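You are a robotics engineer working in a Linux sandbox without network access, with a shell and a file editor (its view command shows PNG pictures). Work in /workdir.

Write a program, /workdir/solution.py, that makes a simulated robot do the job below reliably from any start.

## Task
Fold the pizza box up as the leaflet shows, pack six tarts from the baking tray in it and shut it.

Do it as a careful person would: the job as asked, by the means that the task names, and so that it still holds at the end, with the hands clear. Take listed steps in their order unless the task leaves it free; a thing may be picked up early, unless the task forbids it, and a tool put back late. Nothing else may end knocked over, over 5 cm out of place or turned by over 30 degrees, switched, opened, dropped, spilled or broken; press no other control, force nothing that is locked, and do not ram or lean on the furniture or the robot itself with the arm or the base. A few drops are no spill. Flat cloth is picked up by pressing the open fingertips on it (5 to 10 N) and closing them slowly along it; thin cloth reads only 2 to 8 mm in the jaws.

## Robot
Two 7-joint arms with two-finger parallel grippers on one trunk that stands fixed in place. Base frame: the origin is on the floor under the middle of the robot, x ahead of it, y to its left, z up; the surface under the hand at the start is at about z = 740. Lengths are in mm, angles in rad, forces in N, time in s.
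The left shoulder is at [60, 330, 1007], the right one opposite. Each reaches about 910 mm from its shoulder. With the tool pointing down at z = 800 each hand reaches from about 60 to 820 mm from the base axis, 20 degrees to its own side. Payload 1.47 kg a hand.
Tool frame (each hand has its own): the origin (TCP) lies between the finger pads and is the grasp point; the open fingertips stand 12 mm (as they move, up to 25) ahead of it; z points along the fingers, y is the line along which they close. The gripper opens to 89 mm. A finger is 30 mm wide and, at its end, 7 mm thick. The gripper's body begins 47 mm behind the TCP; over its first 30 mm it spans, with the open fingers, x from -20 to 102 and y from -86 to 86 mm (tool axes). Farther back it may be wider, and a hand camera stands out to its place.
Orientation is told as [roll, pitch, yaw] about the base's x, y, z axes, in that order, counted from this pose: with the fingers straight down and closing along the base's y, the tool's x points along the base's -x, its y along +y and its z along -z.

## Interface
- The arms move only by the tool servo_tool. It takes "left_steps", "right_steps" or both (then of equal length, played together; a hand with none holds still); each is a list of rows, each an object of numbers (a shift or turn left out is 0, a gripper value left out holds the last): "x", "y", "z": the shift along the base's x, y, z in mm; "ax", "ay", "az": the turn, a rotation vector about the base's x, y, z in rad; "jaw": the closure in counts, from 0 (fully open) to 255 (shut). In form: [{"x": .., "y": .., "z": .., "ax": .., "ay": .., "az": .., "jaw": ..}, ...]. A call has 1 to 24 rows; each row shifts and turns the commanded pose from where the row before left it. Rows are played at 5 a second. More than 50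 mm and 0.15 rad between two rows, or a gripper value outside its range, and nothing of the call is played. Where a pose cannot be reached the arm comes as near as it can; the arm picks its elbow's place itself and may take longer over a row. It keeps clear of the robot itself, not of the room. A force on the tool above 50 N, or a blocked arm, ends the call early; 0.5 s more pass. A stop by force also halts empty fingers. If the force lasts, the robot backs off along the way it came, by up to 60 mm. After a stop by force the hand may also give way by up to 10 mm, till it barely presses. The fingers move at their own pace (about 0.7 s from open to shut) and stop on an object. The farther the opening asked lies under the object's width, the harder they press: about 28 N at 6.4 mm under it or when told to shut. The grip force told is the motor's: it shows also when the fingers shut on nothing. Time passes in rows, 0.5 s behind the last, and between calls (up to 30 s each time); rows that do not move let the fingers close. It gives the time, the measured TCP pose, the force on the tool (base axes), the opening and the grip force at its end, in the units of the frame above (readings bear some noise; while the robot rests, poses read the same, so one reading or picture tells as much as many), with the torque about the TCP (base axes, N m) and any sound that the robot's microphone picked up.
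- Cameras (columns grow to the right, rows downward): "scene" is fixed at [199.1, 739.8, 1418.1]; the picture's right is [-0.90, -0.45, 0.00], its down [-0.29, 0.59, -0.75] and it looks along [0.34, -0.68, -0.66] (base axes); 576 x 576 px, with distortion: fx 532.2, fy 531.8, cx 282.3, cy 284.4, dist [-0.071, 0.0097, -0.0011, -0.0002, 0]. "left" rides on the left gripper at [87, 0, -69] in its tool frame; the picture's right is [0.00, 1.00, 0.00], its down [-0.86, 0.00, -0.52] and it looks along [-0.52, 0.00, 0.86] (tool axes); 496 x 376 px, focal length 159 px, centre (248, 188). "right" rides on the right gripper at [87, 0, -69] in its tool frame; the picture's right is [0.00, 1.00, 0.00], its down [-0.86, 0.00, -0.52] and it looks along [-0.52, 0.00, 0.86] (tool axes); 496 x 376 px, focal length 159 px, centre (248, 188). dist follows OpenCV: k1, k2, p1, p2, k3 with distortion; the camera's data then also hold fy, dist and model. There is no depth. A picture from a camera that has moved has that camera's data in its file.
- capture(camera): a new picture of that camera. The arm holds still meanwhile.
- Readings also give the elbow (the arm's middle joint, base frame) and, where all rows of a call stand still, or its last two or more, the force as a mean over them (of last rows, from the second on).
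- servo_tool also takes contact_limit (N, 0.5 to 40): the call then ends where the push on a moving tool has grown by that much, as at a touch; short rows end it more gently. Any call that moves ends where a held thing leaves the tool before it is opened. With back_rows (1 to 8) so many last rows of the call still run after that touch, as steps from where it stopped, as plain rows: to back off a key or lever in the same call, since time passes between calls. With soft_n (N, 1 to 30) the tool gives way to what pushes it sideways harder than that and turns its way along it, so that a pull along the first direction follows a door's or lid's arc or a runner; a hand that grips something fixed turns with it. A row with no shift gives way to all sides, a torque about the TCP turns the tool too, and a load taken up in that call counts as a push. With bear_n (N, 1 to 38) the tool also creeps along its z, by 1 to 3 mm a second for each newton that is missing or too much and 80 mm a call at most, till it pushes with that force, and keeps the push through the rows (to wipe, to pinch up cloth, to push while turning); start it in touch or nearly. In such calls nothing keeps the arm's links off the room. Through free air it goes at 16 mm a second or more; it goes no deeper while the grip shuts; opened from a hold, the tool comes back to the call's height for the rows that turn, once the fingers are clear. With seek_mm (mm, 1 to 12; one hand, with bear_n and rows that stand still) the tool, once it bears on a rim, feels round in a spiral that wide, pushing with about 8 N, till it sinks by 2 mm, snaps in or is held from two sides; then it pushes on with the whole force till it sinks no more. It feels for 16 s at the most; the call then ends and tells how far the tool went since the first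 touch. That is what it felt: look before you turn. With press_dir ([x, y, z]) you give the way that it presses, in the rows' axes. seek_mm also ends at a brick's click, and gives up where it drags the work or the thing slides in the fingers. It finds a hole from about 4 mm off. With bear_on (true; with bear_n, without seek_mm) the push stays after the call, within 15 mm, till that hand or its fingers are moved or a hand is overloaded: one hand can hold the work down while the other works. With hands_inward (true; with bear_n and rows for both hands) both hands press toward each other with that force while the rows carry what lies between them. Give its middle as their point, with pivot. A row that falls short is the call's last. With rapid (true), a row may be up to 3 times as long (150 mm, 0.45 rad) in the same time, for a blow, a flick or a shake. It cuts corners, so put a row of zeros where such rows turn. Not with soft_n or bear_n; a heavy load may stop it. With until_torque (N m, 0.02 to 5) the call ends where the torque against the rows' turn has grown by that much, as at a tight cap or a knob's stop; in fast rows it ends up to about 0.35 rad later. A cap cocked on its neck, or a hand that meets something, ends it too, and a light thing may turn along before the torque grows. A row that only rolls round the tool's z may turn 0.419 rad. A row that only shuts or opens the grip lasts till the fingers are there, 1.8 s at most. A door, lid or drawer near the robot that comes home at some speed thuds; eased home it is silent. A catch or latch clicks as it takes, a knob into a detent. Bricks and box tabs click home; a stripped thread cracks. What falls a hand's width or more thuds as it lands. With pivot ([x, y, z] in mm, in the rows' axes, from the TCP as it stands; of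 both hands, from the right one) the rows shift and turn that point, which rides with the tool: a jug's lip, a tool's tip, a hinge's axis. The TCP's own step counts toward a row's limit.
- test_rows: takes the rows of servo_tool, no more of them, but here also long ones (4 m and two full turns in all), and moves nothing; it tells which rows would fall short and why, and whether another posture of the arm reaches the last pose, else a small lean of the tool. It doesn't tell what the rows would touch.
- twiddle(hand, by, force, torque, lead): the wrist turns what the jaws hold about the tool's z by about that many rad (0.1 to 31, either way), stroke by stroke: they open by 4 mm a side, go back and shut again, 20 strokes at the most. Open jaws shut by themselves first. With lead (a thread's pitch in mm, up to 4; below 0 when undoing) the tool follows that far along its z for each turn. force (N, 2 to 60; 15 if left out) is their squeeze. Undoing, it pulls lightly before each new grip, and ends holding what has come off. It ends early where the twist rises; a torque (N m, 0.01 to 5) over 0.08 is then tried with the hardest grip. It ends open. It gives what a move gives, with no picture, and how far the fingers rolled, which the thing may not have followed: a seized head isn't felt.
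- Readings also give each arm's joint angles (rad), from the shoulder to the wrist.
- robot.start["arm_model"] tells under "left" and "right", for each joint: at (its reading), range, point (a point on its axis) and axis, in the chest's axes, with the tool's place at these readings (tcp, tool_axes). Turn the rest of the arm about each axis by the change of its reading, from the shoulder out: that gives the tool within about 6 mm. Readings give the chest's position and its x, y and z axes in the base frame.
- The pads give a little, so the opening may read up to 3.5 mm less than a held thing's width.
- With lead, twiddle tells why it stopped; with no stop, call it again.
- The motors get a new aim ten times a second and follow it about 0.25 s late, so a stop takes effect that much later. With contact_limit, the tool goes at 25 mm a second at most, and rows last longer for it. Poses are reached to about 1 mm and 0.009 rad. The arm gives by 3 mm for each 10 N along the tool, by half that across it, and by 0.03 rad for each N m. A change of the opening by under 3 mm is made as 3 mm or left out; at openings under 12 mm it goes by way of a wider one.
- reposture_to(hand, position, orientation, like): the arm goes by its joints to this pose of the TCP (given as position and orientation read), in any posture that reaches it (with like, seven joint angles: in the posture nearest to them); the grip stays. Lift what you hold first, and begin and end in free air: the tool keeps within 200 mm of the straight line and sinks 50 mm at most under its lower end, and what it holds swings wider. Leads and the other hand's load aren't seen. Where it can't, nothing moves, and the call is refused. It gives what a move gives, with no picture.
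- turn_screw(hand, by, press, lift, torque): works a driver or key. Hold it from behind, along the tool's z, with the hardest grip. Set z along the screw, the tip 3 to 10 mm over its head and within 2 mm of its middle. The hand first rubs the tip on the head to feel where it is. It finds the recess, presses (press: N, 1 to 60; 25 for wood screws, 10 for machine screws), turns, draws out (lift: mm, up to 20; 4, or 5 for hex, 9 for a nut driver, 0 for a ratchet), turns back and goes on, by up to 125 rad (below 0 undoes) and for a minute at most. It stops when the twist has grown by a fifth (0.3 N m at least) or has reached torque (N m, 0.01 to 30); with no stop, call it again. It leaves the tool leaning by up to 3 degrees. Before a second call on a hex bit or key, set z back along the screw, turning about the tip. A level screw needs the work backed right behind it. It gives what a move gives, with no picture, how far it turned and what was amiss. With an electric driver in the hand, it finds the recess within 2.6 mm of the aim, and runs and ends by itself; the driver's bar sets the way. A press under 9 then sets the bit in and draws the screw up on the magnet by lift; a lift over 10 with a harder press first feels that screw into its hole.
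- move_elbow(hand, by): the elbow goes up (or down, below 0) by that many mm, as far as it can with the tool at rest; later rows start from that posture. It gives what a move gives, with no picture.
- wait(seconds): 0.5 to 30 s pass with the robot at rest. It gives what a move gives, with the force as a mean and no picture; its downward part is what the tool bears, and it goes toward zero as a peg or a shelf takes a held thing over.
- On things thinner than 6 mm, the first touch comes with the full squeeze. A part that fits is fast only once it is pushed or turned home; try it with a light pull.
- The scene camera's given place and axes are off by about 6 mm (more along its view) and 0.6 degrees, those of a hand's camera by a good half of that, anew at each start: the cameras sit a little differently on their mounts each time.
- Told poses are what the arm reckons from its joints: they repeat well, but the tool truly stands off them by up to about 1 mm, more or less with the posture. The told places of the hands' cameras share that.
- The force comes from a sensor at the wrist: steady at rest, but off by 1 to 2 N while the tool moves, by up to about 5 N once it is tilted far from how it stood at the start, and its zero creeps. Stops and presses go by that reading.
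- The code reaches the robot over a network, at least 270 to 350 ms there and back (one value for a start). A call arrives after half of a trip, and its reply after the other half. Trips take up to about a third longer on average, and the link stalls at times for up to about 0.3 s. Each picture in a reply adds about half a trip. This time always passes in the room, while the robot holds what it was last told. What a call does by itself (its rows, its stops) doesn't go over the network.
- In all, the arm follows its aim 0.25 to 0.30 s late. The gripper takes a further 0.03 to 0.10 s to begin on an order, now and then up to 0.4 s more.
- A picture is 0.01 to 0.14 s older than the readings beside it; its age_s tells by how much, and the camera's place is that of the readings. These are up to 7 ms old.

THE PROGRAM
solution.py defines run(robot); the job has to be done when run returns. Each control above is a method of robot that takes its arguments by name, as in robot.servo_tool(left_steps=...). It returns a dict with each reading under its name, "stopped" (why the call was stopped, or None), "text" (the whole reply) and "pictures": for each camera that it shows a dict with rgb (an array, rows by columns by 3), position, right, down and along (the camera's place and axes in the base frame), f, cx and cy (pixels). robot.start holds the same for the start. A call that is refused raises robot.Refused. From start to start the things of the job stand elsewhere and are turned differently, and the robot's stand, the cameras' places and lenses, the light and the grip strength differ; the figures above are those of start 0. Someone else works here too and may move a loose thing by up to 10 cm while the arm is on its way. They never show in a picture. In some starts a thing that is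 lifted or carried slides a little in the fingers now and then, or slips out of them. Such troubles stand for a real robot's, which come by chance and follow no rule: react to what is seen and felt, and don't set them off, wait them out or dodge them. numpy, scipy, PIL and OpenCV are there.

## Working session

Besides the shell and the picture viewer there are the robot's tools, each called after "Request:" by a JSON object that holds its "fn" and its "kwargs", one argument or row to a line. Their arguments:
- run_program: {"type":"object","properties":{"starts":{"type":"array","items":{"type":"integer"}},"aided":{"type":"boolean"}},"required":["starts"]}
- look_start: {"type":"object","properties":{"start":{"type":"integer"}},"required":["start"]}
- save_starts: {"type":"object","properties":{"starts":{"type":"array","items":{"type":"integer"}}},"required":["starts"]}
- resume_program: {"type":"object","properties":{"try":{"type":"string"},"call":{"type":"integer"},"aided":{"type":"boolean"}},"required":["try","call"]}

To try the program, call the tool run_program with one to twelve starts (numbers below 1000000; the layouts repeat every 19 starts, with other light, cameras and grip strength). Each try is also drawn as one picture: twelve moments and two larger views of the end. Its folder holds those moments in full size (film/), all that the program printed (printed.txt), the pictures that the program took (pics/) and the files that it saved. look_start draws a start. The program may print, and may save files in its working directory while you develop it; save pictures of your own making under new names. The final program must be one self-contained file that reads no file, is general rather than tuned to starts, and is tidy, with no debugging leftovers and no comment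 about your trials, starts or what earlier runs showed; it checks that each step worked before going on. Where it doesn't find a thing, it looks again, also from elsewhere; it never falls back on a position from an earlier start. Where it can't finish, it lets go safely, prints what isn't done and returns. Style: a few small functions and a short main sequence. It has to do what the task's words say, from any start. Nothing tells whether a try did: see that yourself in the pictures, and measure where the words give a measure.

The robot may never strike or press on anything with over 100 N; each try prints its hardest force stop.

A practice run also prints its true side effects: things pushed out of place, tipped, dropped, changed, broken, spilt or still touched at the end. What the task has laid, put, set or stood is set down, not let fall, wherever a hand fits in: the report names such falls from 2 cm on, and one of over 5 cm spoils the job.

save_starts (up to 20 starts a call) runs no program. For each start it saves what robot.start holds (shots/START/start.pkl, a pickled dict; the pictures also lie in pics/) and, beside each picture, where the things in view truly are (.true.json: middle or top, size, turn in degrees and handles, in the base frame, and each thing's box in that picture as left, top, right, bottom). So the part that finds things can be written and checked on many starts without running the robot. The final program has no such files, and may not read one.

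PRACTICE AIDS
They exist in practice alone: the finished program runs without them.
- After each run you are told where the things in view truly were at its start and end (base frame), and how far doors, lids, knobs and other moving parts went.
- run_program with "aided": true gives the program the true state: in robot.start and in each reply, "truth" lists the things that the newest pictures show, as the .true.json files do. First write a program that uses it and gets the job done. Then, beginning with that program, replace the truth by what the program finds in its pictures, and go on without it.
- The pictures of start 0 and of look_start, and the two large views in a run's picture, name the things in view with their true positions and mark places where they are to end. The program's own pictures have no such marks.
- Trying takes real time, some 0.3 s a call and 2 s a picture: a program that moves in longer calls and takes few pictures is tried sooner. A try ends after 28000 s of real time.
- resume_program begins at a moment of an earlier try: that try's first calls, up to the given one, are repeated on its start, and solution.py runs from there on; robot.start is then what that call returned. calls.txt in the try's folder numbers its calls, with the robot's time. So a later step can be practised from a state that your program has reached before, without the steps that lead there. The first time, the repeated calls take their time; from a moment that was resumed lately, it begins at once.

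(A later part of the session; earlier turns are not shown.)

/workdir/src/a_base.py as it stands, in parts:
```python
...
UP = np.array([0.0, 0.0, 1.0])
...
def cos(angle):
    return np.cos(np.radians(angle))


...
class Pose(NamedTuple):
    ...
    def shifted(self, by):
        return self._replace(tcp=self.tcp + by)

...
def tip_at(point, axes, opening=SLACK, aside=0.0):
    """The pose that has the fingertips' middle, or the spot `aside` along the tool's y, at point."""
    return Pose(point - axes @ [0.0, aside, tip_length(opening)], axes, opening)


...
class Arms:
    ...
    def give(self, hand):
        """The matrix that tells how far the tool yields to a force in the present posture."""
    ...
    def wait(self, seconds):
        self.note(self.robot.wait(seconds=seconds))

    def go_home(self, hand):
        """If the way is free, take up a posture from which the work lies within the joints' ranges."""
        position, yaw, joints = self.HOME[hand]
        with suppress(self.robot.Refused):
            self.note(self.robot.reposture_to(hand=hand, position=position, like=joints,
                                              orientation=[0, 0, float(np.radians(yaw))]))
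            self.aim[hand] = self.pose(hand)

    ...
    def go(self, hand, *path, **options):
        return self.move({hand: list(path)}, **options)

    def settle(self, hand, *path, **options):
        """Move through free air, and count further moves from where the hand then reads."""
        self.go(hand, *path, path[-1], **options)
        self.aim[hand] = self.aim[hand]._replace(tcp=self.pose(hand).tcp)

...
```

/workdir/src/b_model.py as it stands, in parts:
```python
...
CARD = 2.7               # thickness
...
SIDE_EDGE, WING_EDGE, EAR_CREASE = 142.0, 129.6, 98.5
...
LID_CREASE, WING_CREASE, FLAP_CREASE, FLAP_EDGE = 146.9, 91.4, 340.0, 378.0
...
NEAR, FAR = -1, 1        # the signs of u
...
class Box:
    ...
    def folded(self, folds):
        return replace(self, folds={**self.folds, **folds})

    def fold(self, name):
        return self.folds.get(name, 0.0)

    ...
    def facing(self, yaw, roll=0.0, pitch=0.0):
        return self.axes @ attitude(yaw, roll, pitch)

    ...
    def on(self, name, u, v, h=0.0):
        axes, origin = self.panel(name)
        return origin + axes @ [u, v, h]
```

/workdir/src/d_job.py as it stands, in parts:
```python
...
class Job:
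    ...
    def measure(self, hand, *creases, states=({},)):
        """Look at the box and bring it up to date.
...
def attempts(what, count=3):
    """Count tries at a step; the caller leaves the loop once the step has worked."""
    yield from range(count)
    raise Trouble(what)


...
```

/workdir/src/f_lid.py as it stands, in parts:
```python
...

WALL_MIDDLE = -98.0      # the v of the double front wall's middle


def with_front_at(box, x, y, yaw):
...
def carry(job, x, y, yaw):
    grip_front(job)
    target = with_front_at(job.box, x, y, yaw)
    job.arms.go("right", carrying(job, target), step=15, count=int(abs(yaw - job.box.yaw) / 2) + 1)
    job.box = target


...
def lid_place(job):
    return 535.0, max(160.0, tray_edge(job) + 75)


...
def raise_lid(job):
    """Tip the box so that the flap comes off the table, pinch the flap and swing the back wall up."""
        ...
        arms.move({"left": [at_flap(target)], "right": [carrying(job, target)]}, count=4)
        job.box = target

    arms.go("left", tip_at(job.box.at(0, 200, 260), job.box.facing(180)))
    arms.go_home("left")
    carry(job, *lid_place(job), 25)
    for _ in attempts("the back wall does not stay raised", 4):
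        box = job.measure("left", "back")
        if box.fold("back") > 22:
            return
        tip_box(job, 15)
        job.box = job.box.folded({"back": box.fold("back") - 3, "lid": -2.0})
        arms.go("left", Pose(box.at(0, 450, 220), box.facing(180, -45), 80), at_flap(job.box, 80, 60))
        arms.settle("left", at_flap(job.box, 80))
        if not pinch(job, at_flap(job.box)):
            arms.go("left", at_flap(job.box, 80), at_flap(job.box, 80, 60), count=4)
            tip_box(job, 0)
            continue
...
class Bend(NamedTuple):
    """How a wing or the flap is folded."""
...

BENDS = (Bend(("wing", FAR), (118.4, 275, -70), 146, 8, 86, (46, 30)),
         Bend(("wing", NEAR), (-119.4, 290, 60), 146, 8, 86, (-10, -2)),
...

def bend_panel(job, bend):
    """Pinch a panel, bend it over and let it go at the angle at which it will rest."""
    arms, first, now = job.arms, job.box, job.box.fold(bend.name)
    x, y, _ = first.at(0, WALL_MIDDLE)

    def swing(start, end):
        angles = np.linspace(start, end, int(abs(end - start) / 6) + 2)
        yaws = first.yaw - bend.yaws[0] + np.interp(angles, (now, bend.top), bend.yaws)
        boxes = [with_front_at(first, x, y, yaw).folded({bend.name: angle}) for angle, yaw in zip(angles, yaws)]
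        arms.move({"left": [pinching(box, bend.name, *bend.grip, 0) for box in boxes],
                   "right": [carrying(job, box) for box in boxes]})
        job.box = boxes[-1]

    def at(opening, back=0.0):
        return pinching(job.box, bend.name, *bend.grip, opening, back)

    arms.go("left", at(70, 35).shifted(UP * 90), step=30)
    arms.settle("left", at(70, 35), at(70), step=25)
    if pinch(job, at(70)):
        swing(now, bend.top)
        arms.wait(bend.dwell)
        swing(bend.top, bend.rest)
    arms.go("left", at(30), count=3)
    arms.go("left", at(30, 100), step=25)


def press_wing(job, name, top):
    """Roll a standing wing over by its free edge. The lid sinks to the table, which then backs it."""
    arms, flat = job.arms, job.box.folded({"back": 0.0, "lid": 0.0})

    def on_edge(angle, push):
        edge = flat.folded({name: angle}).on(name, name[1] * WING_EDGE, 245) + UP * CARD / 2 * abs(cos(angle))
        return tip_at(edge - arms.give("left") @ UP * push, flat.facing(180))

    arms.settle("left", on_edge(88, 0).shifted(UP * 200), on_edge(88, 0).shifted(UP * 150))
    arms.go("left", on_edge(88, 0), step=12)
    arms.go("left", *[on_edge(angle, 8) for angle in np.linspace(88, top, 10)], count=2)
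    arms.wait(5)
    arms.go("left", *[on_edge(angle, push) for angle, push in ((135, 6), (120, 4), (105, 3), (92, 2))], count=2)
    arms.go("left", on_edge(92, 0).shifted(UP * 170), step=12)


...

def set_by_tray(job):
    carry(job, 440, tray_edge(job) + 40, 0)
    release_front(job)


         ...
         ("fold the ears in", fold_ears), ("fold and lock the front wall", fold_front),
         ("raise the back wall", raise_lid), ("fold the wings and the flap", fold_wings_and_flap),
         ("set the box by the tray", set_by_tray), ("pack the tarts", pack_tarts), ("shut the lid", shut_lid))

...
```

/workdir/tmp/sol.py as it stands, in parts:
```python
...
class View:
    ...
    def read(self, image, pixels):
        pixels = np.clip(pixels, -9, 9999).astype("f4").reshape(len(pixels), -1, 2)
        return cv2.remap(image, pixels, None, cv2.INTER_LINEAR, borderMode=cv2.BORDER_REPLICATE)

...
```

```bash
cd /workdir && cat src/c_vision.py src/d_job.py; cat mk dev.py
```

```text
# ------------------------------------------------------------------------------------------ vision

def edge_samples(outline, spacing=6.0):
    """Points along an outline, each with a neighbour that has the panel on its left."""
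    corners = np.array(outline, float)
    if cv2.contourArea(corners.astype("f4"), oriented=True) < 0:
        corners = corners[::-1]
    pairs = []
    for start, end in zip(corners, np.roll(corners, -1, axis=0)):
        length = np.linalg.norm(end - start)
        count = max(1, int(length / spacing))
        for share in (np.arange(count) + 0.5) / count:
            point = start + (end - start) * share
            pairs.append((point, point + (end - start) / length))
    return np.array(pairs)


SAMPLES = {name: edge_samples(panel.outline) for name, panel in PANELS.items()}


def within(outline, points):
    """Which of the points lie within a convex outline."""
    corners = np.array(outline, float)
    edges = np.roll(corners, -1, axis=0) - corners
    offsets = points[:, None] - corners
    sides = edges[:, 0] * offsets[..., 1] - edges[:, 1] * offsets[..., 0]
    return (sides >= 0).all(1) | (sides <= 0).all(1)


@dataclass
class Camera:
    """What is learnt of a hand's camera: its mount's error (mm, degrees) and the card's warmth."""
    mount: np.ndarray
    card: float


def warmth(rgb):
    """log(red / blue), which tells card and tarts from the table and the robot in any shade."""
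    return np.log(rgb[..., 0] / rgb[..., 2])


def smooth(picture):
    return cv2.GaussianBlur(np.asarray(picture["rgb"], "f4"), (0, 0), 0.7) + 2.0


def new_camera(picture):
    white_gripper = smooth(picture)[-25:, 170:330]
    return Camera(np.zeros(6), float(np.median(warmth(white_gripper))) + 0.52)


class View:
    """A picture of a hand's camera."""

    CONTRAST = 0.3       # the card is at least so much warmer than the table

    def __init__(self, picture, camera):
        self.camera, self.rgb = camera, smooth(picture)
        self.told_place = np.array(picture["position"], float)
        self.told_axes = np.array([picture[key] for key in ("right", "down", "along")], float)
        self.focal, self.centre = picture["f"], np.array([picture["cx"], picture["cy"]]) - 0.5
        self.warmth = warmth(self.rgb) - camera.card
        self.card = np.clip(1 + self.warmth / self.CONTRAST, 0, 1)
        self.excess = self.rgb[..., 0] - np.exp(camera.card - 0.4).astype("f4") * self.rgb[..., 2]

    def pose(self):
        """The camera's place and axes, corrected for its mount."""
        mount = self.camera.mount
        return (self.told_place + mount[:3] @ self.told_axes,
                Rotation.from_rotvec(np.radians(mount[3:])).as_matrix() @ self.told_axes)

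    def project(self, points):
        place, axes = self.pose()
        local = (points - place) @ axes.T
        return self.centre + self.focal * local[..., :2] / np.maximum(local[..., 2:], 1.0)

    def shows(self, pixels, margin=2):
        return ((pixels > margin) & (pixels < 2 * self.centre - margin)).all(-1)

    def read(self, image, pixels):
        pixels = np.clip(pixels, -9, 9999).astype("f4").reshape(len(pixels), -1, 2)
        return cv2.remap(image, pixels, None, cv2.INTER_LINEAR, borderMode=cv2.BORDER_REPLICATE)

    def faces(self, box):
        """For each panel the axes and origin of the face that is turned to the camera."""
        place, faces = self.pose()[0], {}
        for name in PANELS:
            axes, origin = box.panel(name)
            lift = np.clip((place - origin) @ axes[:, 2], -CARD / 2, CARD / 2)
            faces[name] = axes, origin + axes[:, 2] * lift
        return faces

    def covers(self, box, pixels):
        """Which of the pixels the box would cover."""
        place, axes = self.pose()
        rays = np.c_[(pixels - self.centre) / self.focal, np.ones(len(pixels))] @ axes
        covered = np.zeros(len(pixels), bool)
        for name, (face, origin) in self.faces(box).items():
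            eye, local = (place - origin) @ face, rays @ face
            depth = -eye[2] / np.where(np.abs(local[:, 2]) < 1e-9, 1e-9, local[:, 2])
            covered |= (depth > 0) & within(PANELS[name].outline, eye[:2] + local[:, :2] * depth[:, None])
        return covered

    def edge_points(self, box):
        """The places of all edge samples, each with its neighbour."""
        return np.concatenate([origin + SAMPLES[name] @ axes[:, :2].T
                               for name, (axes, origin) in self.faces(box).items()])

    def edges(self, box):
        return self.project(self.edge_points(box))

    def silhouette(self, box):
        """The samples on the box's expected outline: their numbers, pixels and outward normals."""
        edges = self.edges(box)
        pixels, along = edges[:, 0], edges[:, 1] - edges[:, 0]
        normals = along[:, ::-1] * [1, -1] / (np.linalg.norm(along, axis=1, keepdims=True) + 1e-9)
        probes = pixels + normals * np.array([-4.0, -1.0, 1.0, 4.0])[:, None, None]
        covered = self.covers(box, probes.reshape(-1, 2)).reshape(4, -1)
        keep = (covered[0] == covered[1]) & (covered[2] == covered[3]) & (covered[0] != covered[3])
        keep = np.flatnonzero(keep & self.shows(pixels, 5))
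        return keep, pixels[keep], normals[keep] * np.where(covered[0, keep], 1, -1)[:, None]

    def find_edges(self, pixels, normals, reach):
        """How far along each normal the card ends, and whether such an edge is seen at all."""
        offsets = np.arange(-reach - 3, reach + 3.1, 0.5)
        lines = pixels[:, None] + normals[:, None] * offsets[:, None]
        steps = cv2.filter2D(self.read(self.card, lines), -1, np.array([[1.0] * 6 + [0] + [-1.0] * 6]) / 6)
        steps[:, :6] = steps[:, -6:] = 0
        best = (steps - 0.15 * np.abs(offsets) / reach).argmax(1)
        slope = np.maximum(-np.gradient(self.read(self.excess, lines), axis=1), 0) ** 2
        slope *= np.abs(np.arange(len(offsets)) - best[:, None]) <= 4
        return slope @ offsets / (slope.sum(1) + 1e-9), steps[np.arange(len(best)), best] > 0.35


def fit(views, box, creases=(), cameras=(), reaches=(12, 12, 6, 3, 3)):
    """Fit the box's outline to the views: its place, and if asked these creases and the mounts.

    Returns the box and the share of its outline that was seen where it should be.
    """
    guess = np.r_[box.x, box.y, box.yaw, [box.fold(name) for name in creases], np.zeros(6 * len(cameras))]
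    spread = np.r_[30, 30, 8, [15] * len(creases), [5, 5, 5, 0.6, 0.6, 0.6] * len(cameras)]

    def apply(values):
        for camera, mount in zip(cameras, values[3 + len(creases):].reshape(-1, 6)):
            camera.mount = mount
        return replace(box, x=values[0], y=values[1], yaw=values[2]).folded(dict(zip(creases, values[3:])))

    def heights(values, outlines):
        trial = apply(values)
        return np.concatenate([(view.edges(trial)[keep, 0] * normals).sum(1)
                               for view, (keep, _, normals) in zip(views, outlines)])

    values = np.concatenate([guess[:3 + len(creases)]] + [camera.mount for camera in cameras])
    for reach in reaches:
        outlines = [view.silhouette(apply(values)) for view in views]
        if min(len(keep) for keep, _, _ in outlines) < 10:
            return box, 0.0
        gaps, seen = map(np.concatenate, zip(*[view.find_edges(pixels, normals, reach)
                                               for view, (_, pixels, normals) in zip(views, outlines)]))
        base = heights(values, outlines)
        nudges = 0.01 * np.eye(len(values))
        slopes = np.array([heights(values + nudge, outlines) - base for nudge in nudges]).T / 0.01
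        change = np.zeros(len(values))
        for scale in np.geomspace(reach, reach / 5, 6):
            weights = seen / (1 + ((gaps - slopes @ change) / scale) ** 2) ** 2
            change = np.linalg.solve(slopes.T @ (weights[:, None] * slopes) + np.diag(4 / spread ** 2),
                                     slopes.T @ (weights * gaps) + 4 * (guess - values) / spread ** 2)
        values = values + change
    return apply(values), np.mean(seen & (np.abs(gaps - slopes @ change) < 1.5))


def search(view, box, span=130.0, swing=36.0):
    """The place within `span` and `swing` of this one where the box's outline shows best."""
    keep, _, normals = view.silhouette(box)
    if len(keep) < 10:
        return box
    place, axes = view.pose()
    points = view.edge_points(box)[keep[::2], 0]
    across = np.cross(np.cross(points - place, normals[::2] @ axes[:2]), points - place)
    across *= 12 / np.linalg.norm(across, axis=1, keepdims=True)
    probes = np.r_[points - across, points + across] - [box.x, box.y, 0]
    steps = np.arange(-span, span + 1, 10.0)
    spots = np.array([[box.x + x, box.y + y, 0] for x in steps for y in steps])
    best = (-np.inf, box)
    for yaw in np.arange(-swing, swing + 1, 4.0):
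        pixels = view.project(spots[:, None] + probes @ turn("z", yaw).T)
        card = (view.read(view.card, pixels) - 0.5) * view.shows(pixels)
        score = card[:, :len(points)].sum(1) - card[:, len(points):].sum(1)
        x, y, _ = spots[score.argmax()]
        if score.max() > best[0]:
            best = (score.max(), replace(box, x=x, y=y, yaw=box.yaw + yaw))
    return best[1]


def likeliest(view, boxes, favour=0):
    """The box that explains the picture best; the first may miss so many more pixels."""
    pixels = np.mgrid[2:view.card.shape[1]:4, 2:view.card.shape[0]:4].reshape(2, -1).T.astype(float)
    card = view.read(view.card, pixels)[:, 0] > 0.5
    misses = [np.sum(view.covers(box, pixels) != card) for box in boxes]
    misses[0] -= favour
    return boxes[int(np.argmin(misses))]


def find_tarts(view, middle, span):
    """The middles of the tarts' tops that the view shows within `span` of a place."""
    cell = max(1.0, span / 150)
    steps = np.arange(-span, span + 0.1, cell)
    grid = np.stack(np.broadcast_arrays(middle[0] + steps[:, None], middle[1] + steps, TABLE + TART_TOP), -1)
    pixels = view.project(grid)
    red, _, blue = np.moveaxis(view.read(view.rgb, pixels), -1, 0)
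    excess = red - np.exp(view.camera.card + 0.1) * blue
    pastry = (np.clip(excess / 35, 0, 1) * view.shows(pixels)).astype("f4")
    around = np.arange(-int(32 / cell), int(32 / cell) + 1) * cell
    radius = np.hypot(*np.meshgrid(around, around))

    def mean(inner, outer):
        ring = ((radius >= inner) & (radius < outer)).astype("f4")
        return cv2.filter2D(pastry, -1, ring / ring.sum())

    score = (mean(18, TART / 2) - mean(TART / 2, 32)) * (mean(0, 20) > 0.5)
    tarts = []
    while score.max() > 0.2:
        peak = grid[np.unravel_index(score.argmax(), score.shape)]
        tarts.append(peak)
        score[np.linalg.norm(grid - peak, axis=-1) < 0.85 * TART] = 0
    return tarts


# ----------------------------------------------------------------------------------------- looking

LEFT_TABLE, RIGHT_TABLE = (540.0, 220.0), (620.0, -120.0)      # the middles of the areas that are searched


class Job:
    """The robot, its cameras and what is known of the box and the tray."""

    def __init__(self, robot):
        self.robot, self.arms = robot, Arms(robot)
        self.cameras = {hand: new_camera(robot.start["pictures"][hand]) for hand in HANDS}
        self.box = None
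        self.tray = []           # where the tarts were first seen
        self.holder = None       # the hand that holds the box
        self.pressing = None     # its pose, while it presses the box straight down
        self.source = None       # the pose at which the last tart was taken

    def view(self, hand, pose=None):
        if pose is not None:
            self.arms.go(hand, *[reaching(hand, pose)] * 2)
        return View(self.robot.capture(camera=hand)["pictures"][hand], self.cameras[hand])

    def lookouts(self, hand, creases):
        """Poses from which this hand sees the box and these creases, the best first."""
        box = self.box
        u = 5 if ("side", FAR) in creases else -40
        v = 130 if hand == "left" else -110
        height = 270 if box.fold("back") > 15 else 150
        return [Pose(box.at(u + du, v + dv, height + dh), box.facing(180), SLACK)
                for du, dv, dh in ((0, 0, 0), (40, -20, 70), (-30, 30, 120))]

    def measure(self, hand, *creases, states=({},)):
        """Look at the box and bring it up to date.

        These creases may be far from where they were, and the box may be in any of these states.
        """
        for pose in self.lookouts(hand, creases):
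            view = self.view(hand, pose)
            for moved in (False, True):
                guesses = [self.box.folded(state) for state in states]
                if moved:
                    guesses = [search(view, guess) for guess in guesses]
                box = likeliest(view, [fit([view], guess)[0] for guess in guesses])
                for name in creases:
                    trials = [box.folded({name: angle}) for angle in range(-10, 121, 10)]
                    box = likeliest(view, [box] + trials, 12)
                box, share = fit([view], box, box.loose(creases), reaches=(8, 6, 3, 3))
                if share > 0.45:
                    self.box = box
                    return box
        raise Trouble("the box is not to be seen")


def other(hand):
    return HANDS[hand == "left"]


def attempts(what, count=3):
    """Count tries at a step; the caller leaves the loop once the step has worked."""
    yield from range(count)
    raise Trouble(what)


def find_blank(job):
    """Search the table for the flat blank, from where the left hand is and then from elsewhere."""
    camera, guess = job.cameras["left"], Box(*LEFT_TABLE, 0)
    stations = [Pose(np.array([x, y, TABLE + 300]), attitude(90), OPEN)
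                for x, y in ((450, 250), (550, 100), (500, 400))]
    for station in [None] + stations:
        view = job.view("left", station)
        box, share = fit([view], search(view, guess, 240, 72), cameras=[camera])
        if share > 0.6:
            job.box = box
            return
        camera.mount = np.zeros(6)
    raise Trouble("the blank is not to be seen")


def near(point, others, distance):
    return any(np.linalg.norm(point[:2] - other[:2]) < distance for other in others)


def survey(job, wanted):
    """Look over the table until two views agree on so many tarts outside the box."""
    middle = np.mean(job.tray, axis=0)[:2] if job.tray else RIGHT_TABLE
    sightings, tarts = [], []
    for dx, dy, height in ((-60, -30, 230), (-50, 50, 230), (-110, 140, 290), (-20, -90, 260),
                           (-150, -40, 290), (-60, 0, 330), (-160, 220, 300)):
        station = np.array([min(middle[0] + dx, 630), middle[1] + dy, TABLE + height])
        view = job.view("right", Pose(station, attitude(180), SLACK))
        seen = [tart for tart in find_tarts(view, middle, 330) if not job.box.holds(tart)]
        tarts += [tart for tart in seen if near(tart, sightings, 15) and not near(tart, tarts, 35)]
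        sightings += seen
        if len(tarts) >= wanted:
            break
        if seen and not job.tray:
            middle = np.median(sightings, axis=0)[:2]
    return tarts


def find_tray(job):
    aside = job.arms.aim["right"].opened(SLACK)
    tarts = survey(job, 6)
    job.arms.go("right", aside)
    if len(tarts) < 6:
        raise Trouble("six tarts are not to be seen")
    job.tray = sorted(tarts, key=lambda tart: np.linalg.norm(tart - np.median(tarts, axis=0)))[:6]


def tray_edge(job):
    """The y of the tray's edge on the box's side."""
    return max(tart[1] for tart in job.tray) + 45


def calibrate(job):
    """Learn how the cameras sit on the hands, from views of the flat blank."""
    arms = job.arms
    for _ in attempts("the cameras' views of the blank do not agree"):
        box = job.box
        views = []
        for yaw, u in ((180, 0), (135, -20), (90, 0)):
            arms.move({"left": [Pose(box.at(u, 150, 130), box.facing(yaw), SLACK)] * 2,
                       "right": [Pose(box.at(u, -130, 130), box.facing(-yaw), SLACK)] * 2})
            views += [job.view(hand) for hand in HANDS]
        box, _ = fit(views[:1], search(views[0], box))
        job.box, share = fit(views, box, cameras=list(job.cameras.values()), reaches=(16, 12, 8, 6, 3, 3))
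        if share > 0.6:
            break
    for view in views[:2]:
        bottom = np.array([job.box.at(u, v) for u in (-50, 0, 50) for v in (-50, -25, 0, 25, 50)])
        view.camera.card += float(np.median(view.read(view.warmth, view.project(bottom))))
#!/bin/bash
# mk [python lines appended]
cd /workdir; cat src/*.py dev.py > solution.py; for l in "$@"; do echo "$l" >> solution.py; done; python3 -c "import ast;ast.parse(open('solution.py').read())"

# ======================================================================= development harness
import pickle as _pk, glob as _glob, builtins as _bi, traceback as _tb, time as _time
np.set_printoptions(precision=1,suppress=True,linewidth=200)
_LOG=open('log.txt','w')
def log(*a): _bi.print(*a,file=_LOG); _LOG.flush()
def print(*a): log('PRINT',*a); _bi.print(*[str(x)[:100] for x in a])
_SHORT={'left side':'LS','right side':'RS','left front ear':'LF','right front ear':'RF','left back ear':'LB','right back ear':'RB','front wall':'FW','wall top':'WT','inner wall':'IW','back wall':'BW','lid':'LID','left lid wing':'LW','right lid wing':'RW','lid flap':'FL','':'box'}
def tru(r): return {_SHORT.get(t['name'][10:],t['name'][10:]):t for t in r.get('truth',[]) if 'pizza' in t['name']}
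class Rec:
    def __init__(s,robot,n=0): s.robot=robot; s.start=robot.start; s.n=n; s.Refused=robot.Refused; s.seen={}; s.truth=robot.start; s.pics=0
    def angs(s,r):
        T=tru(r); o=''
        new={k:round(t['now']) for k,t in T.items() if 'now' in t}
        for t in r.get('truth',[]):
            if t['name']=='tart':
                c=np.array(t['centre']); K=s.__dict__.setdefault('tarts',[])
                if not any(np.linalg.norm(c-k)<3 and abs(t['tilt']-tl)<8 for k,tl in K): K.append((c,t['tilt'])); o+=' T(%d,%d,%d%s)'%(*c,' t%d'%t['tilt'] if t['tilt']>4 else '')
        if 'box' in T: new['box']='%d,%d,%d,y%d,t%d'%(*T['box']['centre'],T['box']['yaw'],T['box']['tilt'])
        o+=' '+' '.join('%s=%s'%(k,v) for k,v in sorted(new.items()) if (v!=s.seen.get(k,0) if k=='box' else abs(v-s.seen.get(k,0))>=2))
        for k,v in new.items():
            if k=='box' or abs(v-s.seen.get(k,0))>=2: s.seen[k]=v
        return o
    def __getattr__(s,name):
        def f(**kw):
            r=getattr(s.robot,name)(**kw); s.n+=1
            if 'truth' in r: s.truth=r
            o='%d %s'%(s.n,name.replace('servo_tool','').replace('capture','cap '+kw.get('camera','')))
            for h in HANDS:
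                if h+'_steps' in kw and name=='servo_tool' or kw.get('hand')==h:
                    o+=' %s %d,%d,%d F%s w%.1f'%(h[0].upper(),*r[h+'_position'],','.join('%.0f'%(x+0) if abs(x)>=.5 else '0' for x in r[h+'_wrist_force']),r[h+'_width'])
                    if 40<r[h+'_width']<54: o+=' g%.1f'%r[h+'_gripper_force']
                    if SHOWQ: o+=' q '+' '.join('%.1f'%q for q in r[h+'_joint angles'])
            if name=='capture': _pk.dump((r['pictures'][kw['camera']],r.get('truth')),open('cap%03d.pkl'%s.n,'wb')) if KEEP else 0
            log(o,(r.get('stopped') or '').replace('stopped in ','STOP ').replace(' hand','').replace('the ','')[:48],r.get('heard') or '',s.angs(r))
            return r
        return f
SHOWQ=False; KEEP=True
RESUME=None; STOP=None
def _state(job): return dict(cameras={h:(c.mount,c.card) for h,c in job.cameras.items()},box=job.box and (job.box.x,job.box.y,job.box.yaw,job.box.tilt,job.box.folds),aim={h:tuple(p) for h,p in job.arms.aim.items()},now={k:v for k,v in job.arms.now.items() if k!='pictures'},model=job.arms.model,rest={k:(tuple(v) if isinstance(v,Pose) else v) for k,v in job.__dict__.items() if k not in('robot','arms','cameras','box')})
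def _bs(b): return '%.1f,%.1f,y%.1f '%(b.x,b.y,b.yaw)
_measure=Job.measure
def _m(job,hand,*cr,**kw):
    _pk.dump((_state(job),hand,cr),open('meas%03d.pkl'%job.robot.n,'wb'))
    b=_measure(job,hand,*cr,**kw); T=tru(job.robot.truth); e=''
    if 'box' in T: e='err %.1f %.1f %.1f'%(b.x-T['box']['centre'][0],b.y-T['box']['centre'][1],b.yaw-T['box']['yaw'])
    log('   MEAS',hand,_bs(b),e,' '.join('%s=%.0f'%(c,b.fold(c)) for c in cr),'q%.2f'%_Q[-1]); return b
Job.measure=_m
_fit=fit; _Q=[0]
def fit(*a,**k):
    r=_fit(*a,**k); _Q.append(r[1])
    if k.get('cameras'): log('   CAL',_bs(r[0]),'q%.2f'%r[1],[c.mount for c in k['cameras']])
    return r
def run(robot):
    first=0
    if RESUME:
        st=_pk.load(open(_glob.glob('/workdir/runs/%s/step%d.pkl'%RESUME)[0],'rb')); first=RESUME[1]
        rec=Rec(robot,st['n']); job=Job.__new__(Job); job.robot=rec; job.__dict__.update({k:(Pose(*v) if isinstance(v,tuple) else v) for k,v in st['rest'].items()})
        job.arms=Arms.__new__(Arms); job.arms.__dict__.update(robot=rec,now=st['now'],model=st['model'],aim={h:Pose(*p) for h,p in st['aim'].items()},heard='')
        job.cameras={h:Camera(*c) for h,c in st['cameras'].items()}; job.box=Box(*st['box'])
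    else: rec=Rec(robot); job=Job(rec)
    try:
        for i,(what,step) in list(enumerate(STEPS))[first:STOP]:
            _pk.dump(dict(_state(job),n=rec.n),open('step%d.pkl'%i,'wb')); log('=== STEP',i,what,'call',rec.n)
            if not persist(job,step): raise Trouble('gave up')
        _pk.dump(dict(_state(job),n=rec.n),open("step%d.pkl"%(i+1),"wb")); log("=== DONE",rec.n,rec.seen)
    except Exception as e:
        log('=== FAIL',''.join(_tb.format_exc().splitlines(True)[-7:])); 
        for c in ('left','right','scene'): rec.capture(camera=c)
```

```bash
cd /workdir && python3 - <<'E'
import re
p='src/f_lid.py'; s=open(p).read()
old=s[s.index('BENDS = (Bend('):s.index('def bend_panel')]
new='''WINGS = (Bend(("wing", FAR), (118.4, 275, -70), 146, 5, 86, (46, 30)),
         Bend(("wing", NEAR), (-119.4, 290, 60), 146, 5, 86, (-10, -2)))
FLAP = Bend("flap", (0, FLAP_EDGE - 18, 0), 115, 0.5, 60, (25, 25))


'''
s=s.replace(old,new)
old=s[s.index('def press_wing'):s.index('def set_by_tray')]
new='''def fold_panel(job, bend):
    for _ in attempts("a wing or the flap does not stay folded", 4):
        if job.box.fold(bend.name) > bend.rest - 12:
            return
        if job.box.fold("back") < RAISED:
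            raise_lid(job)
        job.arms.go_home("left")
        carry(job, *lid_place(job), bend.yaws[0])
        if job.measure("left", "back", bend.name).fold("back") > RAISED:
            bend_panel(job, bend)
            job.measure("left", "back", bend.name)


def press_wing(job, name, top):
    """Roll a standing wing over by its free edge. The lid sinks to the table, which then backs it."""
    arms, flat = job.arms, job.box.folded({"back": 0.0, "lid": 0.0})

    def on_edge(angle, push):
        edge = flat.folded({name: angle}).on(name, name[1] * WING_EDGE, 245) + UP * CARD / 2 * abs(cos(angle))
        return tip_at(edge - arms.give("left") @ UP * push, flat.facing(180))

    above = on_edge(88, 0).shifted(UP * (150 if job.box.fold("back") > 8 else 50))
    arms.settle("left", above.shifted(UP * 50), above)
    arms.go("left", on_edge(88, 0), step=12)
    arms.go("left", *[on_edge(angle, 8) for angle in np.linspace(88, top, 10)], count=2)
    arms.wait(5)
    arms.go("left", *[on_edge(angle, push) for angle, push in ((135, 6), (120, 4), (105, 3), (92, 2))], count=2)
    arms.go("left", above, step=15)
    job.box = flat


def square_wing(job, name):
    """A pinched wing springs back to just short of square, where it would land on the side wall."""
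    for attempt in attempts("a wing does not stand square"):
        press_wing(job, name, 154 + 3 * attempt)
        if job.measure("left", "back", name).fold(name) > 84:
            return


def fold_wings(job):
    for wing in WINGS:
        fold_panel(job, wing)
    job.arms.go_home("left")
    carry(job, *lid_place(job), 25)
    job.measure("left", "back")
    for wing in WINGS:
        square_wing(job, wing.name)


def fold_flap(job):
    fold_panel(job, FLAP)


'''
s=s.replace(old,new)
s=s.replace('''WALL_MIDDLE = -98.0      # the v of the double front wall's middle
''','''WALL_MIDDLE = -98.0      # the v of the double front wall's middle
RAISED = 22.0            # at this angle of the back wall, the hand has room under the lid
''')
s=s.replace('''        if box.fold("back") > 22:
''','''        if box.fold("back") > RAISED:
''')
s=s.replace('''("raise the back wall", raise_lid), ("fold the wings and the flap", fold_wings_and_flap),
         ("set the box by the tray", set_by_tray), ("pack the tarts", pack_tarts), ("shut the lid", shut_lid))''','''("raise the back wall", raise_lid), ("fold the wings", fold_wings), ("fold the flap", fold_flap),
         ("set the box by the tray", set_by_tray), ("pack the tarts", pack_tarts), ("shut the lid", shut_lid))''')
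open(p,'w').write(s)
E
grep -h "STEP 5" runs/117_*/log.txt; ls runs | grep ^117; ./mk "KEEP=False" "SHOWQ=True" "RESUME=('117_start240016',5)" "STOP=7"; ls start0 start0/pics
```

```text
=== STEP 5 fold the wings and the flap call 211
=== STEP 5 fold the wings and the flap call 209
=== STEP 5 fold the wings and the flap call 203
=== STEP 5 fold the wings and the flap call 195
117_start240013
117_start240016
117_start240023
117_start35
start0:
pics

start0/pics:
000_left.json
000_left.png
000_right.json
000_right.png
000_scene.json
000_scene.png
```

Request:
{"fn": "resume_program", "kwargs": {
  "try": "117_start240016",
  "call": 209,
  "aided": true
}}

```text
start 240016: the program ran to its end; ended at 742 s after 90 calls; force stops 0; side effects: pizza box front is still touched; pizza box inner is still touched; picture: runs/132_start240016/film.png
truly, at the start (base frame, mm): pizza box middle [637.0, 188.0, 741.0], turned -27.0 degrees; tart middle [541.0, -202.0, 754.0], turned 144.0 degrees; pizza box inside top [638.0, 190.0, 743.0], turned -27.0 degrees; tart middle [624.0, -206.0, 754.0], turned -102.0 degrees; tart middle [708.0, -210.0, 754.0], turned 12.0 degrees; tart middle [545.0, -119.0, 754.0], turned 87.0 degrees; tart middle [628.0, -123.0, 754.0], turned -159.0 degrees; tart middle [712.0, -127.0, 754.0], turned -45.0 degrees; pizza box left front ear middle [474.0, 129.0, 741.0], turned to -0.0 degrees (shut 90.0, open 0.0); pizza box wall top middle [569.0, 54.0, 741.0], turned to 0.0 degrees (shut 90.0, open 0.0); pizza box inner wall middle [557.0, 32.0, 741.0], turned to 0.0 degrees (shut 90.0, open 0.0); pizza box front wall middle [581.0, 77.0, 741.0], turned to -0.0 degrees (shut 90.0, open 0.0); pizza box left side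 middle [531.0, 242.0, 741.0], turned to 0.0 degrees (shut 90.0, open 0.0); pizza box right front ear middle [685.0, 21.0, 741.0], turned to -0.0 degrees (shut 90.0, open 0.0); pizza box left back ear middle [588.0, 352.0, 741.0], turned to 0.0 degrees (shut 90.0, open 0.0); baking tray middle [626.0, -164.0, 744.0], turned 87.0 degrees
truly, at the end (base frame, mm): pizza box middle [492.0, 249.0, 742.0], turned 25.0 degrees; tart middle [541.0, -202.0, 754.0], turned 144.0 degrees; pizza box inside top [492.0, 250.0, 743.0], turned 25.0 degrees; tart middle [708.0, -210.0, 754.0], turned 12.0 degrees; tart middle [545.0, -119.0, 754.0], turned 87.0 degrees; tart middle [712.0, -127.0, 754.0], turned -45.0 degrees; pizza box wall top middle [534.0, 160.0, 786.0], turned to 94.2 degrees (shut 90.0, open 0.0); pizza box front wall middle [535.0, 157.0, 764.0], turned to 89.5 degrees (shut 90.0, open 0.0); pizza box inner wall middle [533.0, 163.0, 764.0], turned to 86.4 degrees (shut 90.0, open 0.0); pizza box right front ear middle [596.0, 188.0, 764.0], turned to 89.6 degrees (shut 90.0, open 0.0); pizza box right side middle [580.0, 290.0, 764.0], turned to 90.1 degrees (shut 90.0, open 0.0); pizza box left side middle [405.0, 208.0, 764.0], turned to 90.1 degrees (shut 90.0, open 0.0); pizza box left lid wing middle [321.0, 398.0, 841.0], turned to 89.9 degrees (shut 90.0, open 0.0); pizza box lid flap middle [370.0, 511.0, 902.0], turned to 60.8 degrees (shut 90.0, open 0.0); pizza box lid middle [401.0, 444.0, 825.0], turned to 3.6 degrees (shut 90.0, open 0.0); pizza box right back ear middle [515.0, 368.0, 764.0], turned to 89.7 degrees (shut 90.0, open 0.0)
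truly, parts that move: pizza box left front ear turns from 90 (shut) to 0 (open) degrees: -0 at the start, -0 to -0 on the way, -0 at the end; pizza box wall top turns from 90 (shut) to 0 (open) degrees: 0 at the start, 0 to 94.5 on the way, 94.2 at the end; pizza box inner wall turns from 90 (shut) to 0 (open) degrees: 0 at the start, 0 to 86.5 on the way, 86.4 at the end; pizza box front wall turns from 90 (shut) to 0 (open) degrees: -0 at the start, -0 to 89.7 on the way, 89.5 at the end; pizza box left side turns from 90 (shut) to 0 (open) degrees: 0 at the start, 0 to 90.3 on the way, 90.1 at the end; pizza box right front ear turns from 90 (shut) to 0 (open) degrees: -0 at the start, -0 to 89.6 on the way, 89.6 at the end; pizza box left back ear turns from 90 (shut) to 0 (open) degrees: 0 at the start, 0 to 89.1 on the way, 89 at the end; pizza box right side turns from 90 (shut) to 0 (open) degrees: 90.2 at the start, 90.1 to 90.2 on the way, 90.1 at the end
```

```bash
cd /workdir && cut -c1-170 runs/132_start240016/log.txt
```

```text
=== STEP 5 fold the wings call 209
210 reposture_to L 439,520,1039 F1,0,0 w8.2 q 0.2 -0.2 -0.6 2.0 -0.1 1.3 -1.1    T(541,-202,754) T(708,-210,754) T(545,-119,754) T(712,-127,754) BW=34 FW=90 IW=86 LB=89 L
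211  R 534,159,778 F0,0,0 w9.8 q 0.6 1.0 0.3 1.1 -0.3 1.1 0.1    box=463,227,742,y46,t0
212  L 343,289,1011 F1,1,0 w8.2 q 0.0 -0.7 0.1 2.5 0.1 1.3 0.9    LID=3
213 cap left    T(624,-206,754) T(628,-123,754) 
   MEAS left 464.1,228.0,y46.1  err 1.1 1.0 0.1 back=30 ('wing', 1)=-0 q0.93
214  L 397,534,940 F1,1,0 w70.6 q -0.5 0.9 -0.5 1.2 0.6 2.5 -0.8    box=463,228,742,y46,t0
215  L 380,504,843 F1,1,0 w70.6 q -0.4 1.0 -0.5 1.4 0.6 2.3 -0.9    
216  L 380,503,843 F1,1,1 w3.1 q -0.4 1.0 -0.5 1.4 0.6 2.3 -0.9    
217  L 411,469,872 F1,1,2 w3.1 q -0.0 -0.4 -0.4 2.8 -1.8 0.3 -0.2 R 534,159,778 F0,0,0 w9.8 q 0.6 1.0 0.3 1.1 -0.3 1.1 0.4    LID=6 RW=132 box=482,243,741,y31,t0
218  L 410,472,866 F1,0,1 w3.1 q 0.1 -0.4 -0.6 2.9 -2.5 0.4 0.3 R 534,159,778 F-1,1,0 w9.8 q 0.6 1.0 0.3 1.1 -0.3 1.1 0.4    RW=144 box=484,245,742,y30,t0
219 wait    
220  L 419,473,884 F1,-1,-1 w2.7 q 0.2 -0.1 -0.4 2.3 -0.3 1.0 -1.0 R 534,159,778 F0,2,1 w9.8 q 0.6 1.0 0.3 1.1 -0.3 1.1 0.3    LID=4 RW=86 box=475,239,742,y37,t0
221  L 419,473,884 F0,1,0 w30.0 q 0.2 -0.0 -0.4 2.3 -0.3 1.0 -1.0    box=475,238,742,y37,t0
222  L 440,455,980 F1,0,0 w30.0 q 0.2 -0.1 -0.4 2.1 -0.3 1.3 -1.0    
223  L 366,319,1010 F1,1,-1 w8.2 q 0.1 -0.6 -0.0 2.4 -0.0 1.3 0.7    
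224 cap left    BW=31
   MEAS left 476.1,238.8,y36.8  err 1.1 0.8 -0.2 back=29 ('wing', 1)=81 q0.89
225 reposture_to L 440,520,1039 F0,0,0 w8.2 q 0.2 -0.2 -0.6 2.0 -0.1 1.3 -1.1    RW=84
226  R 534,159,778 F0,0,0 w9.8 q 0.7 1.0 0.1 1.1 -0.1 1.0 1.0    box=551,257,742,y-10,t0
227  L 535,391,1010 F1,1,0 w8.2 q 0.3 0.0 -0.4 1.9 0.0 1.2 -0.3    
228 cap left    
   MEAS left 551.9,256.0,y-10.3  err 0.9 -1.0 -0.3 back=31 ('wing', -1)=-0 q0.91
229  L 434,566,952 F1,1,0 w69.8 q 0.0 0.3 -1.2 2.3 1.4 1.7 -1.5    
230  L 461,545,851 F0,1,0 w69.8 q -0.1 0.6 -0.9 2.3 1.6 1.8 -1.7    
231  L 460,546,852 F1,1,1 w2.7 q -0.1 0.6 -0.9 2.3 1.6 1.8 -1.7    
232  L 494,510,881 F-0,1,1 w3.1 q -0.1 0.6 -0.3 1.4 -0.0 1.7 1.5 R 535,160,778 F1,0,0 w9.8 q 0.7 1.0 0.2 1.1 -0.2 1.1 0.9    LW=133 box=539,259,742,y-3,t0
233  L 496,514,875 F1,1,0 w3.1 q -0.1 0.9 -0.3 1.1 0.0 2.0 1.6 R 534,159,779 F0,0,0 w9.8 q 0.7 1.0 0.2 1.1 -0.2 1.1 0.9    LW=145 box=537,259,742,y-3,t0
234 wait    box=538,258,742,y-2,t0
235  L 472,507,892 F0,0,-0 w2.7 q -0.1 -0.0 -0.3 2.3 -0.1 0.8 1.1 R 534,159,778 F0,0,0 w9.8 q 0.7 1.0 0.2 1.1 -0.2 1.0 1.0    LW=86 box=543,258,742,y-6,t0
236  L 472,507,892 F0,1,0 w30.0 q -0.1 -0.0 -0.3 2.3 -0.1 0.8 1.1    box=544,258,742,y-6,t0
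237  L 465,500,992 F1,0,0 w30.0 q -0.1 -0.2 -0.3 2.2 -0.1 1.1 1.1    box=543,258,742,y-6,t0
238  L 516,390,1010 F1,0,0 w8.2 q 0.1 -0.1 -0.3 2.0 -0.0 1.2 -0.2    
239 cap left    
   MEAS left 544.4,256.8,y-5.3  err 1.4 -1.2 0.7 back=30 ('wing', -1)=81 q0.91
240 reposture_to L 439,520,1040 F0,0,0 w8.2 q 0.2 -0.2 -0.6 2.0 -0.1 1.3 -1.1    
241  R 535,159,778 F0,0,0 w9.8 q 0.7 1.0 0.3 1.1 -0.2 1.1 0.5    box=493,249,742,y25,t0
242  L 402,349,1010 F0,0,0 w8.2 q 0.1 -0.5 -0.1 2.3 -0.1 1.3 0.4    
243 cap left    
   MEAS left 493.9,248.7,y25.0  err 0.9 -0.3 -0.0 back=28 q0.91
244  L 474,509,955 F1,1,0 w8.2 q -0.0 -0.0 -0.4 2.1 -0.0 1.1 0.0    
245  L 474,510,803 F1,0,0 w8.2 q -0.1 0.2 -0.3 2.3 0.1 0.6 -0.1    LID=0
246  L 440,494,782 F-0,0,4 w8.2 q -0.1 0.2 -0.3 2.5 0.1 0.5 -0.1    BW=0 RW=157 box=493,249,742,y24,t0
247 wait    
248  L 471,508,803 F1,0,2 w8.2 q -0.1 0.2 -0.3 2.3 0.1 0.6 -0.1    RW=92 box=494,249,742,y24,t0
249  L 475,509,954 F1,1,0 w8.2 q -0.0 -0.0 -0.4 2.1 -0.0 1.1 0.0    box=493,249,742,y25,t0
250  L 402,349,888 F1,0,0 w8.2 q 0.1 -0.3 -0.2 2.6 -0.1 0.9 0.4    
251 cap left    
   MEAS left 494.5,248.5,y25.0  err 1.5 -0.5 0.0 back=0 ('wing', 1)=88 q0.87
252  L 306,431,853 F0,0,0 w8.2 q -0.1 -0.6 -0.4 2.9 -0.3 0.8 0.3    
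253  L 307,431,804 F1,0,0 w8.2 q -0.1 -0.4 -0.4 2.9 -0.3 0.6 0.2    LW=84
254  L 339,446,783 F2,2,5 w8.2 q 0.0 -0.2 -0.5 2.8 -0.2 0.5 0.2    LW=154 box=492,249,742,y25,t0
255 wait    
256  L 308,431,803 F1,1,1 w8.2 q -0.1 -0.4 -0.4 2.9 -0.3 0.6 0.2    LW=91
257  L 306,430,853 F0,1,-1 w8.2 q -0.1 -0.6 -0.4 2.9 -0.3 0.8 0.3    
258  L 403,348,889 F0,1,0 w8.2 q 0.2 -0.3 -0.2 2.6 -0.1 0.9 0.5    box=493,249,742,y25,t0
259 cap left    
   MEAS left 493.7,248.4,y25.1  err 0.7 -0.6 0.1 back=1 ('wing', -1)=87 q0.89
=== STEP 6 fold the flap call 259
260  L 409,429,1024 F1,0,0 w8.2 q 0.1 -0.4 -0.3 2.3 -0.1 1.3 0.3    box=492,249,742,y25,t0
261 reposture_to L 440,520,1039 F1,1,0 w8.2 q 0.2 -0.2 -0.6 2.0 -0.1 1.3 -1.1    
262  R 534,159,778 F1,0,0 w9.8 q 0.7 1.0 0.3 1.1 -0.2 1.1 0.5    
263  L 402,349,890 F1,1,0 w8.2 q 0.1 -0.3 -0.2 2.6 -0.1 0.9 0.5    
264 cap left    
   MEAS left 494.2,248.6,y25.1  err 2.2 -0.4 0.1 back=1 q0.84
265  R 534,158,778 F0,0,0 w9.8 q 0.6 1.0 0.3 1.2 -0.2 1.0 0.5    box=492,249,746,y25,t3
266  R 536,156,778 F0,0,0 w9.8 q 0.6 1.0 0.3 1.2 -0.2 1.0 0.4    box=493,249,751,y25,t5
267  R 536,154,778 F0,0,0 w9.8 q 0.5 0.9 0.4 1.3 -0.2 0.9 0.4    box=493,248,757,y25,t8
268  R 537,153,778 F0,0,0 w9.8 q 0.5 0.9 0.4 1.3 -0.2 0.9 0.4    box=493,248,762,y25,t11
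269  R 538,150,778 F1,0,0 w9.8 q 0.4 0.9 0.4 1.3 -0.1 0.9 0.3    box=494,246,767,y25,t14
270  L 312,637,862 F1,1,0 w80.0 q -0.8 0.9 -0.7 1.6 1.0 2.2 -1.4    
271  L 337,583,850 F1,0,0 w80.0 q -0.6 0.8 -0.8 1.9 1.0 2.1 -1.4    
272  L 337,583,850 F0,1,0 w2.7 q -0.6 0.8 -0.8 1.9 1.0 2.1 -1.4    box=494,245,767,y25,t14
273  L 338,580,861 F0,3,0 w2.7 q -0.5 0.7 -0.8 1.9 1.0 2.0 -1.4 R 537,154,778 F1,-2,-0 w9.8 q 0.5 0.9 0.4 1.3 -0.2 0.9 0.4    LID=3 box=493,248,758,y25,t9
274  L 341,575,865 F0,1,0 w3.1 q -0.4 0.7 -0.9 2.0 1.0 2.0 -1.3 R 535,157,778 F1,-1,-1 w9.8 q 0.6 1.0 0.3 1.2 -0.2 1.0 0.4    box=492,249,750,y25,t4
275  L 344,568,868 F0,3,1 w3.1 q -0.3 0.6 -0.9 2.1 1.0 1.9 -1.3 R 534,160,778 F1,-2,0 w9.8 q 0.6 1.0 0.3 1.1 -0.3 1.1 0.5    LID=6 box=492,250,742,y25,t0
276  L 362,530,928 F0,2,0 w3.1 q 0.2 0.0 -1.2 2.3 0.7 1.4 -0.9 R 534,160,778 F2,-2,0 w9.8 q 0.6 1.0 0.3 1.1 -0.3 1.1 0.5    LID=9
277  L 386,479,976 F-1,1,0 w3.1 q 0.1 -0.4 -0.8 2.4 0.3 1.2 -0.3 R 533,160,778 F1,-0,0 w9.8 q 0.6 1.0 0.3 1.1 -0.3 1.1 0.5    LID=12 box=491,250,742,y24,t0
278  L 413,420,1007 F-1,1,0 w3.1 q 0.1 -0.4 -0.5 2.3 0.1 1.2 0.1 R 533,160,779 F2,0,-0 w9.8 q 0.6 1.0 0.3 1.1 -0.3 1.1 0.5    LID=14
279  L 444,355,1022 F-1,1,0 w3.1 q 0.2 -0.3 -0.2 2.2 -0.0 1.2 0.4 R 533,160,779 F2,0,1 w9.8 q 0.6 1.0 0.3 1.1 -0.3 1.1 0.5    box=492,250,743,y24,t1
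280  L 465,309,1020 F-2,0,0 w3.1 q 0.2 -0.2 -0.1 2.1 -0.1 1.3 0.6 R 533,160,779 F3,0,1 w9.8 q 0.6 1.0 0.3 1.1 -0.3 1.1 0.5    box=492,250,743,y25,t1
281 wait    box=492,250,743,y24,t1
282  L 371,511,951 F-1,2,2 w3.1 q 0.2 -0.3 -1.0 2.3 0.5 1.3 -0.6    LID=6 box=492,250,742,y25,t0
283  L 354,546,995 F0,1,0 w59.3 q 0.2 -0.2 -1.1 2.2 0.4 1.4 -0.6    LID=4 box=492,250,742,y24,t0
284  L 403,348,1010 F1,2,-1 w9.0 q 0.1 -0.5 -0.1 2.3 -0.1 1.3 0.4    box=492,250,742,y25,t0
285 cap left    
   MEAS left 493.0,250.0,y24.7  err 1.0 0.0 -0.3 back=32 q0.89
286 reposture_to L 440,520,1039 F1,0,0 w9.0 q 0.2 -0.2 -0.6 2.0 -0.1 1.3 -1.1    box=492,250,742,y24,t0
287  R 535,159,778 F0,0,0 w9.8 q 0.6 1.0 0.3 1.1 -0.3 1.1 0.5    box=492,249,742,y25,t0
288  L 401,349,1010 F0,1,0 w9.0 q 0.1 -0.5 -0.1 2.4 -0.1 1.2 0.4    
289 cap left    
   MEAS left 493.2,249.7,y25.2  err 1.2 0.7 0.2 back=31 flap=-5 q0.92
290  L 341,572,1019 F1,0,0 w69.8 q 0.6 -0.3 -1.7 2.0 0.5 1.6 -0.6    BW=34
291  L 353,545,909 F0,1,0 w69.8 q 0.9 -0.5 -1.9 2.2 0.4 1.3 -0.7    
292  L 353,547,909 F1,0,0 w2.7 q 0.9 -0.5 -1.9 2.2 0.4 1.3 -0.7    FL=-3
293  L 386,477,904 F1,1,0 w3.1 q 0.2 0.1 -0.0 2.3 -0.9 1.5 1.0 R 535,159,778 F0,0,0 w9.8 q 0.6 1.0 0.3 1.1 -0.3 1.1 0.5    FL=114 box=493,249,742,y25,t0
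294 wait    
295  L 372,508,928 F1,0,0 w3.1 q -0.0 -0.4 -0.4 2.5 -0.3 1.0 0.2 R 534,160,778 F0,0,0 w9.8 q 0.6 1.0 0.3 1.1 -0.3 1.1 0.5    FL=61 box=492,249,742,y25,t0
296  L 372,508,928 F1,1,0 w30.0 q -0.0 -0.4 -0.4 2.5 -0.3 1.0 0.2    
297  L 378,494,1027 F1,0,-1 w30.0 q 0.0 -0.4 -0.4 2.3 -0.3 1.3 0.2    
298  L 402,350,1009 F1,1,-0 w8.2 q 0.2 -0.5 -0.2 2.4 -0.1 1.2 0.5    
299 cap left    
   MEAS left 493.3,249.3,y25.2  err 1.3 0.3 0.2 back=32 flap=57 q0.88
=== DONE 299 {'WT': 94, 'FW': 90, 'IW': 86, 'RF': 90, 'RS': 90, 'LS': 90, 'RB': 90, 'LB': 89, 'BW': 34, 'box': '492,249,742,y25,t0', 'LID': 4, 'RW': 92, 'LW': 91, 'FL': 6
```

```bash
cd /workdir && sed -i 's/press_wing(job, name, 154 + 3 \* attempt)/press_wing(job, name, 156 + 3 * attempt)/' src/f_lid.py && python3 - <<'E'
p='src/f_lid.py'; s=open(p).read()
s=s.replace('''    carry(job, *lid_place(job), 25)
    job.measure("left", "back")
    for wing''','''    carry(job, *lid_place(job), 15)
    job.measure("left", "back")
    for wing''')
open(p,'w').write(s)
E
./mk "KEEP=False"
```

```text
(no output)
```

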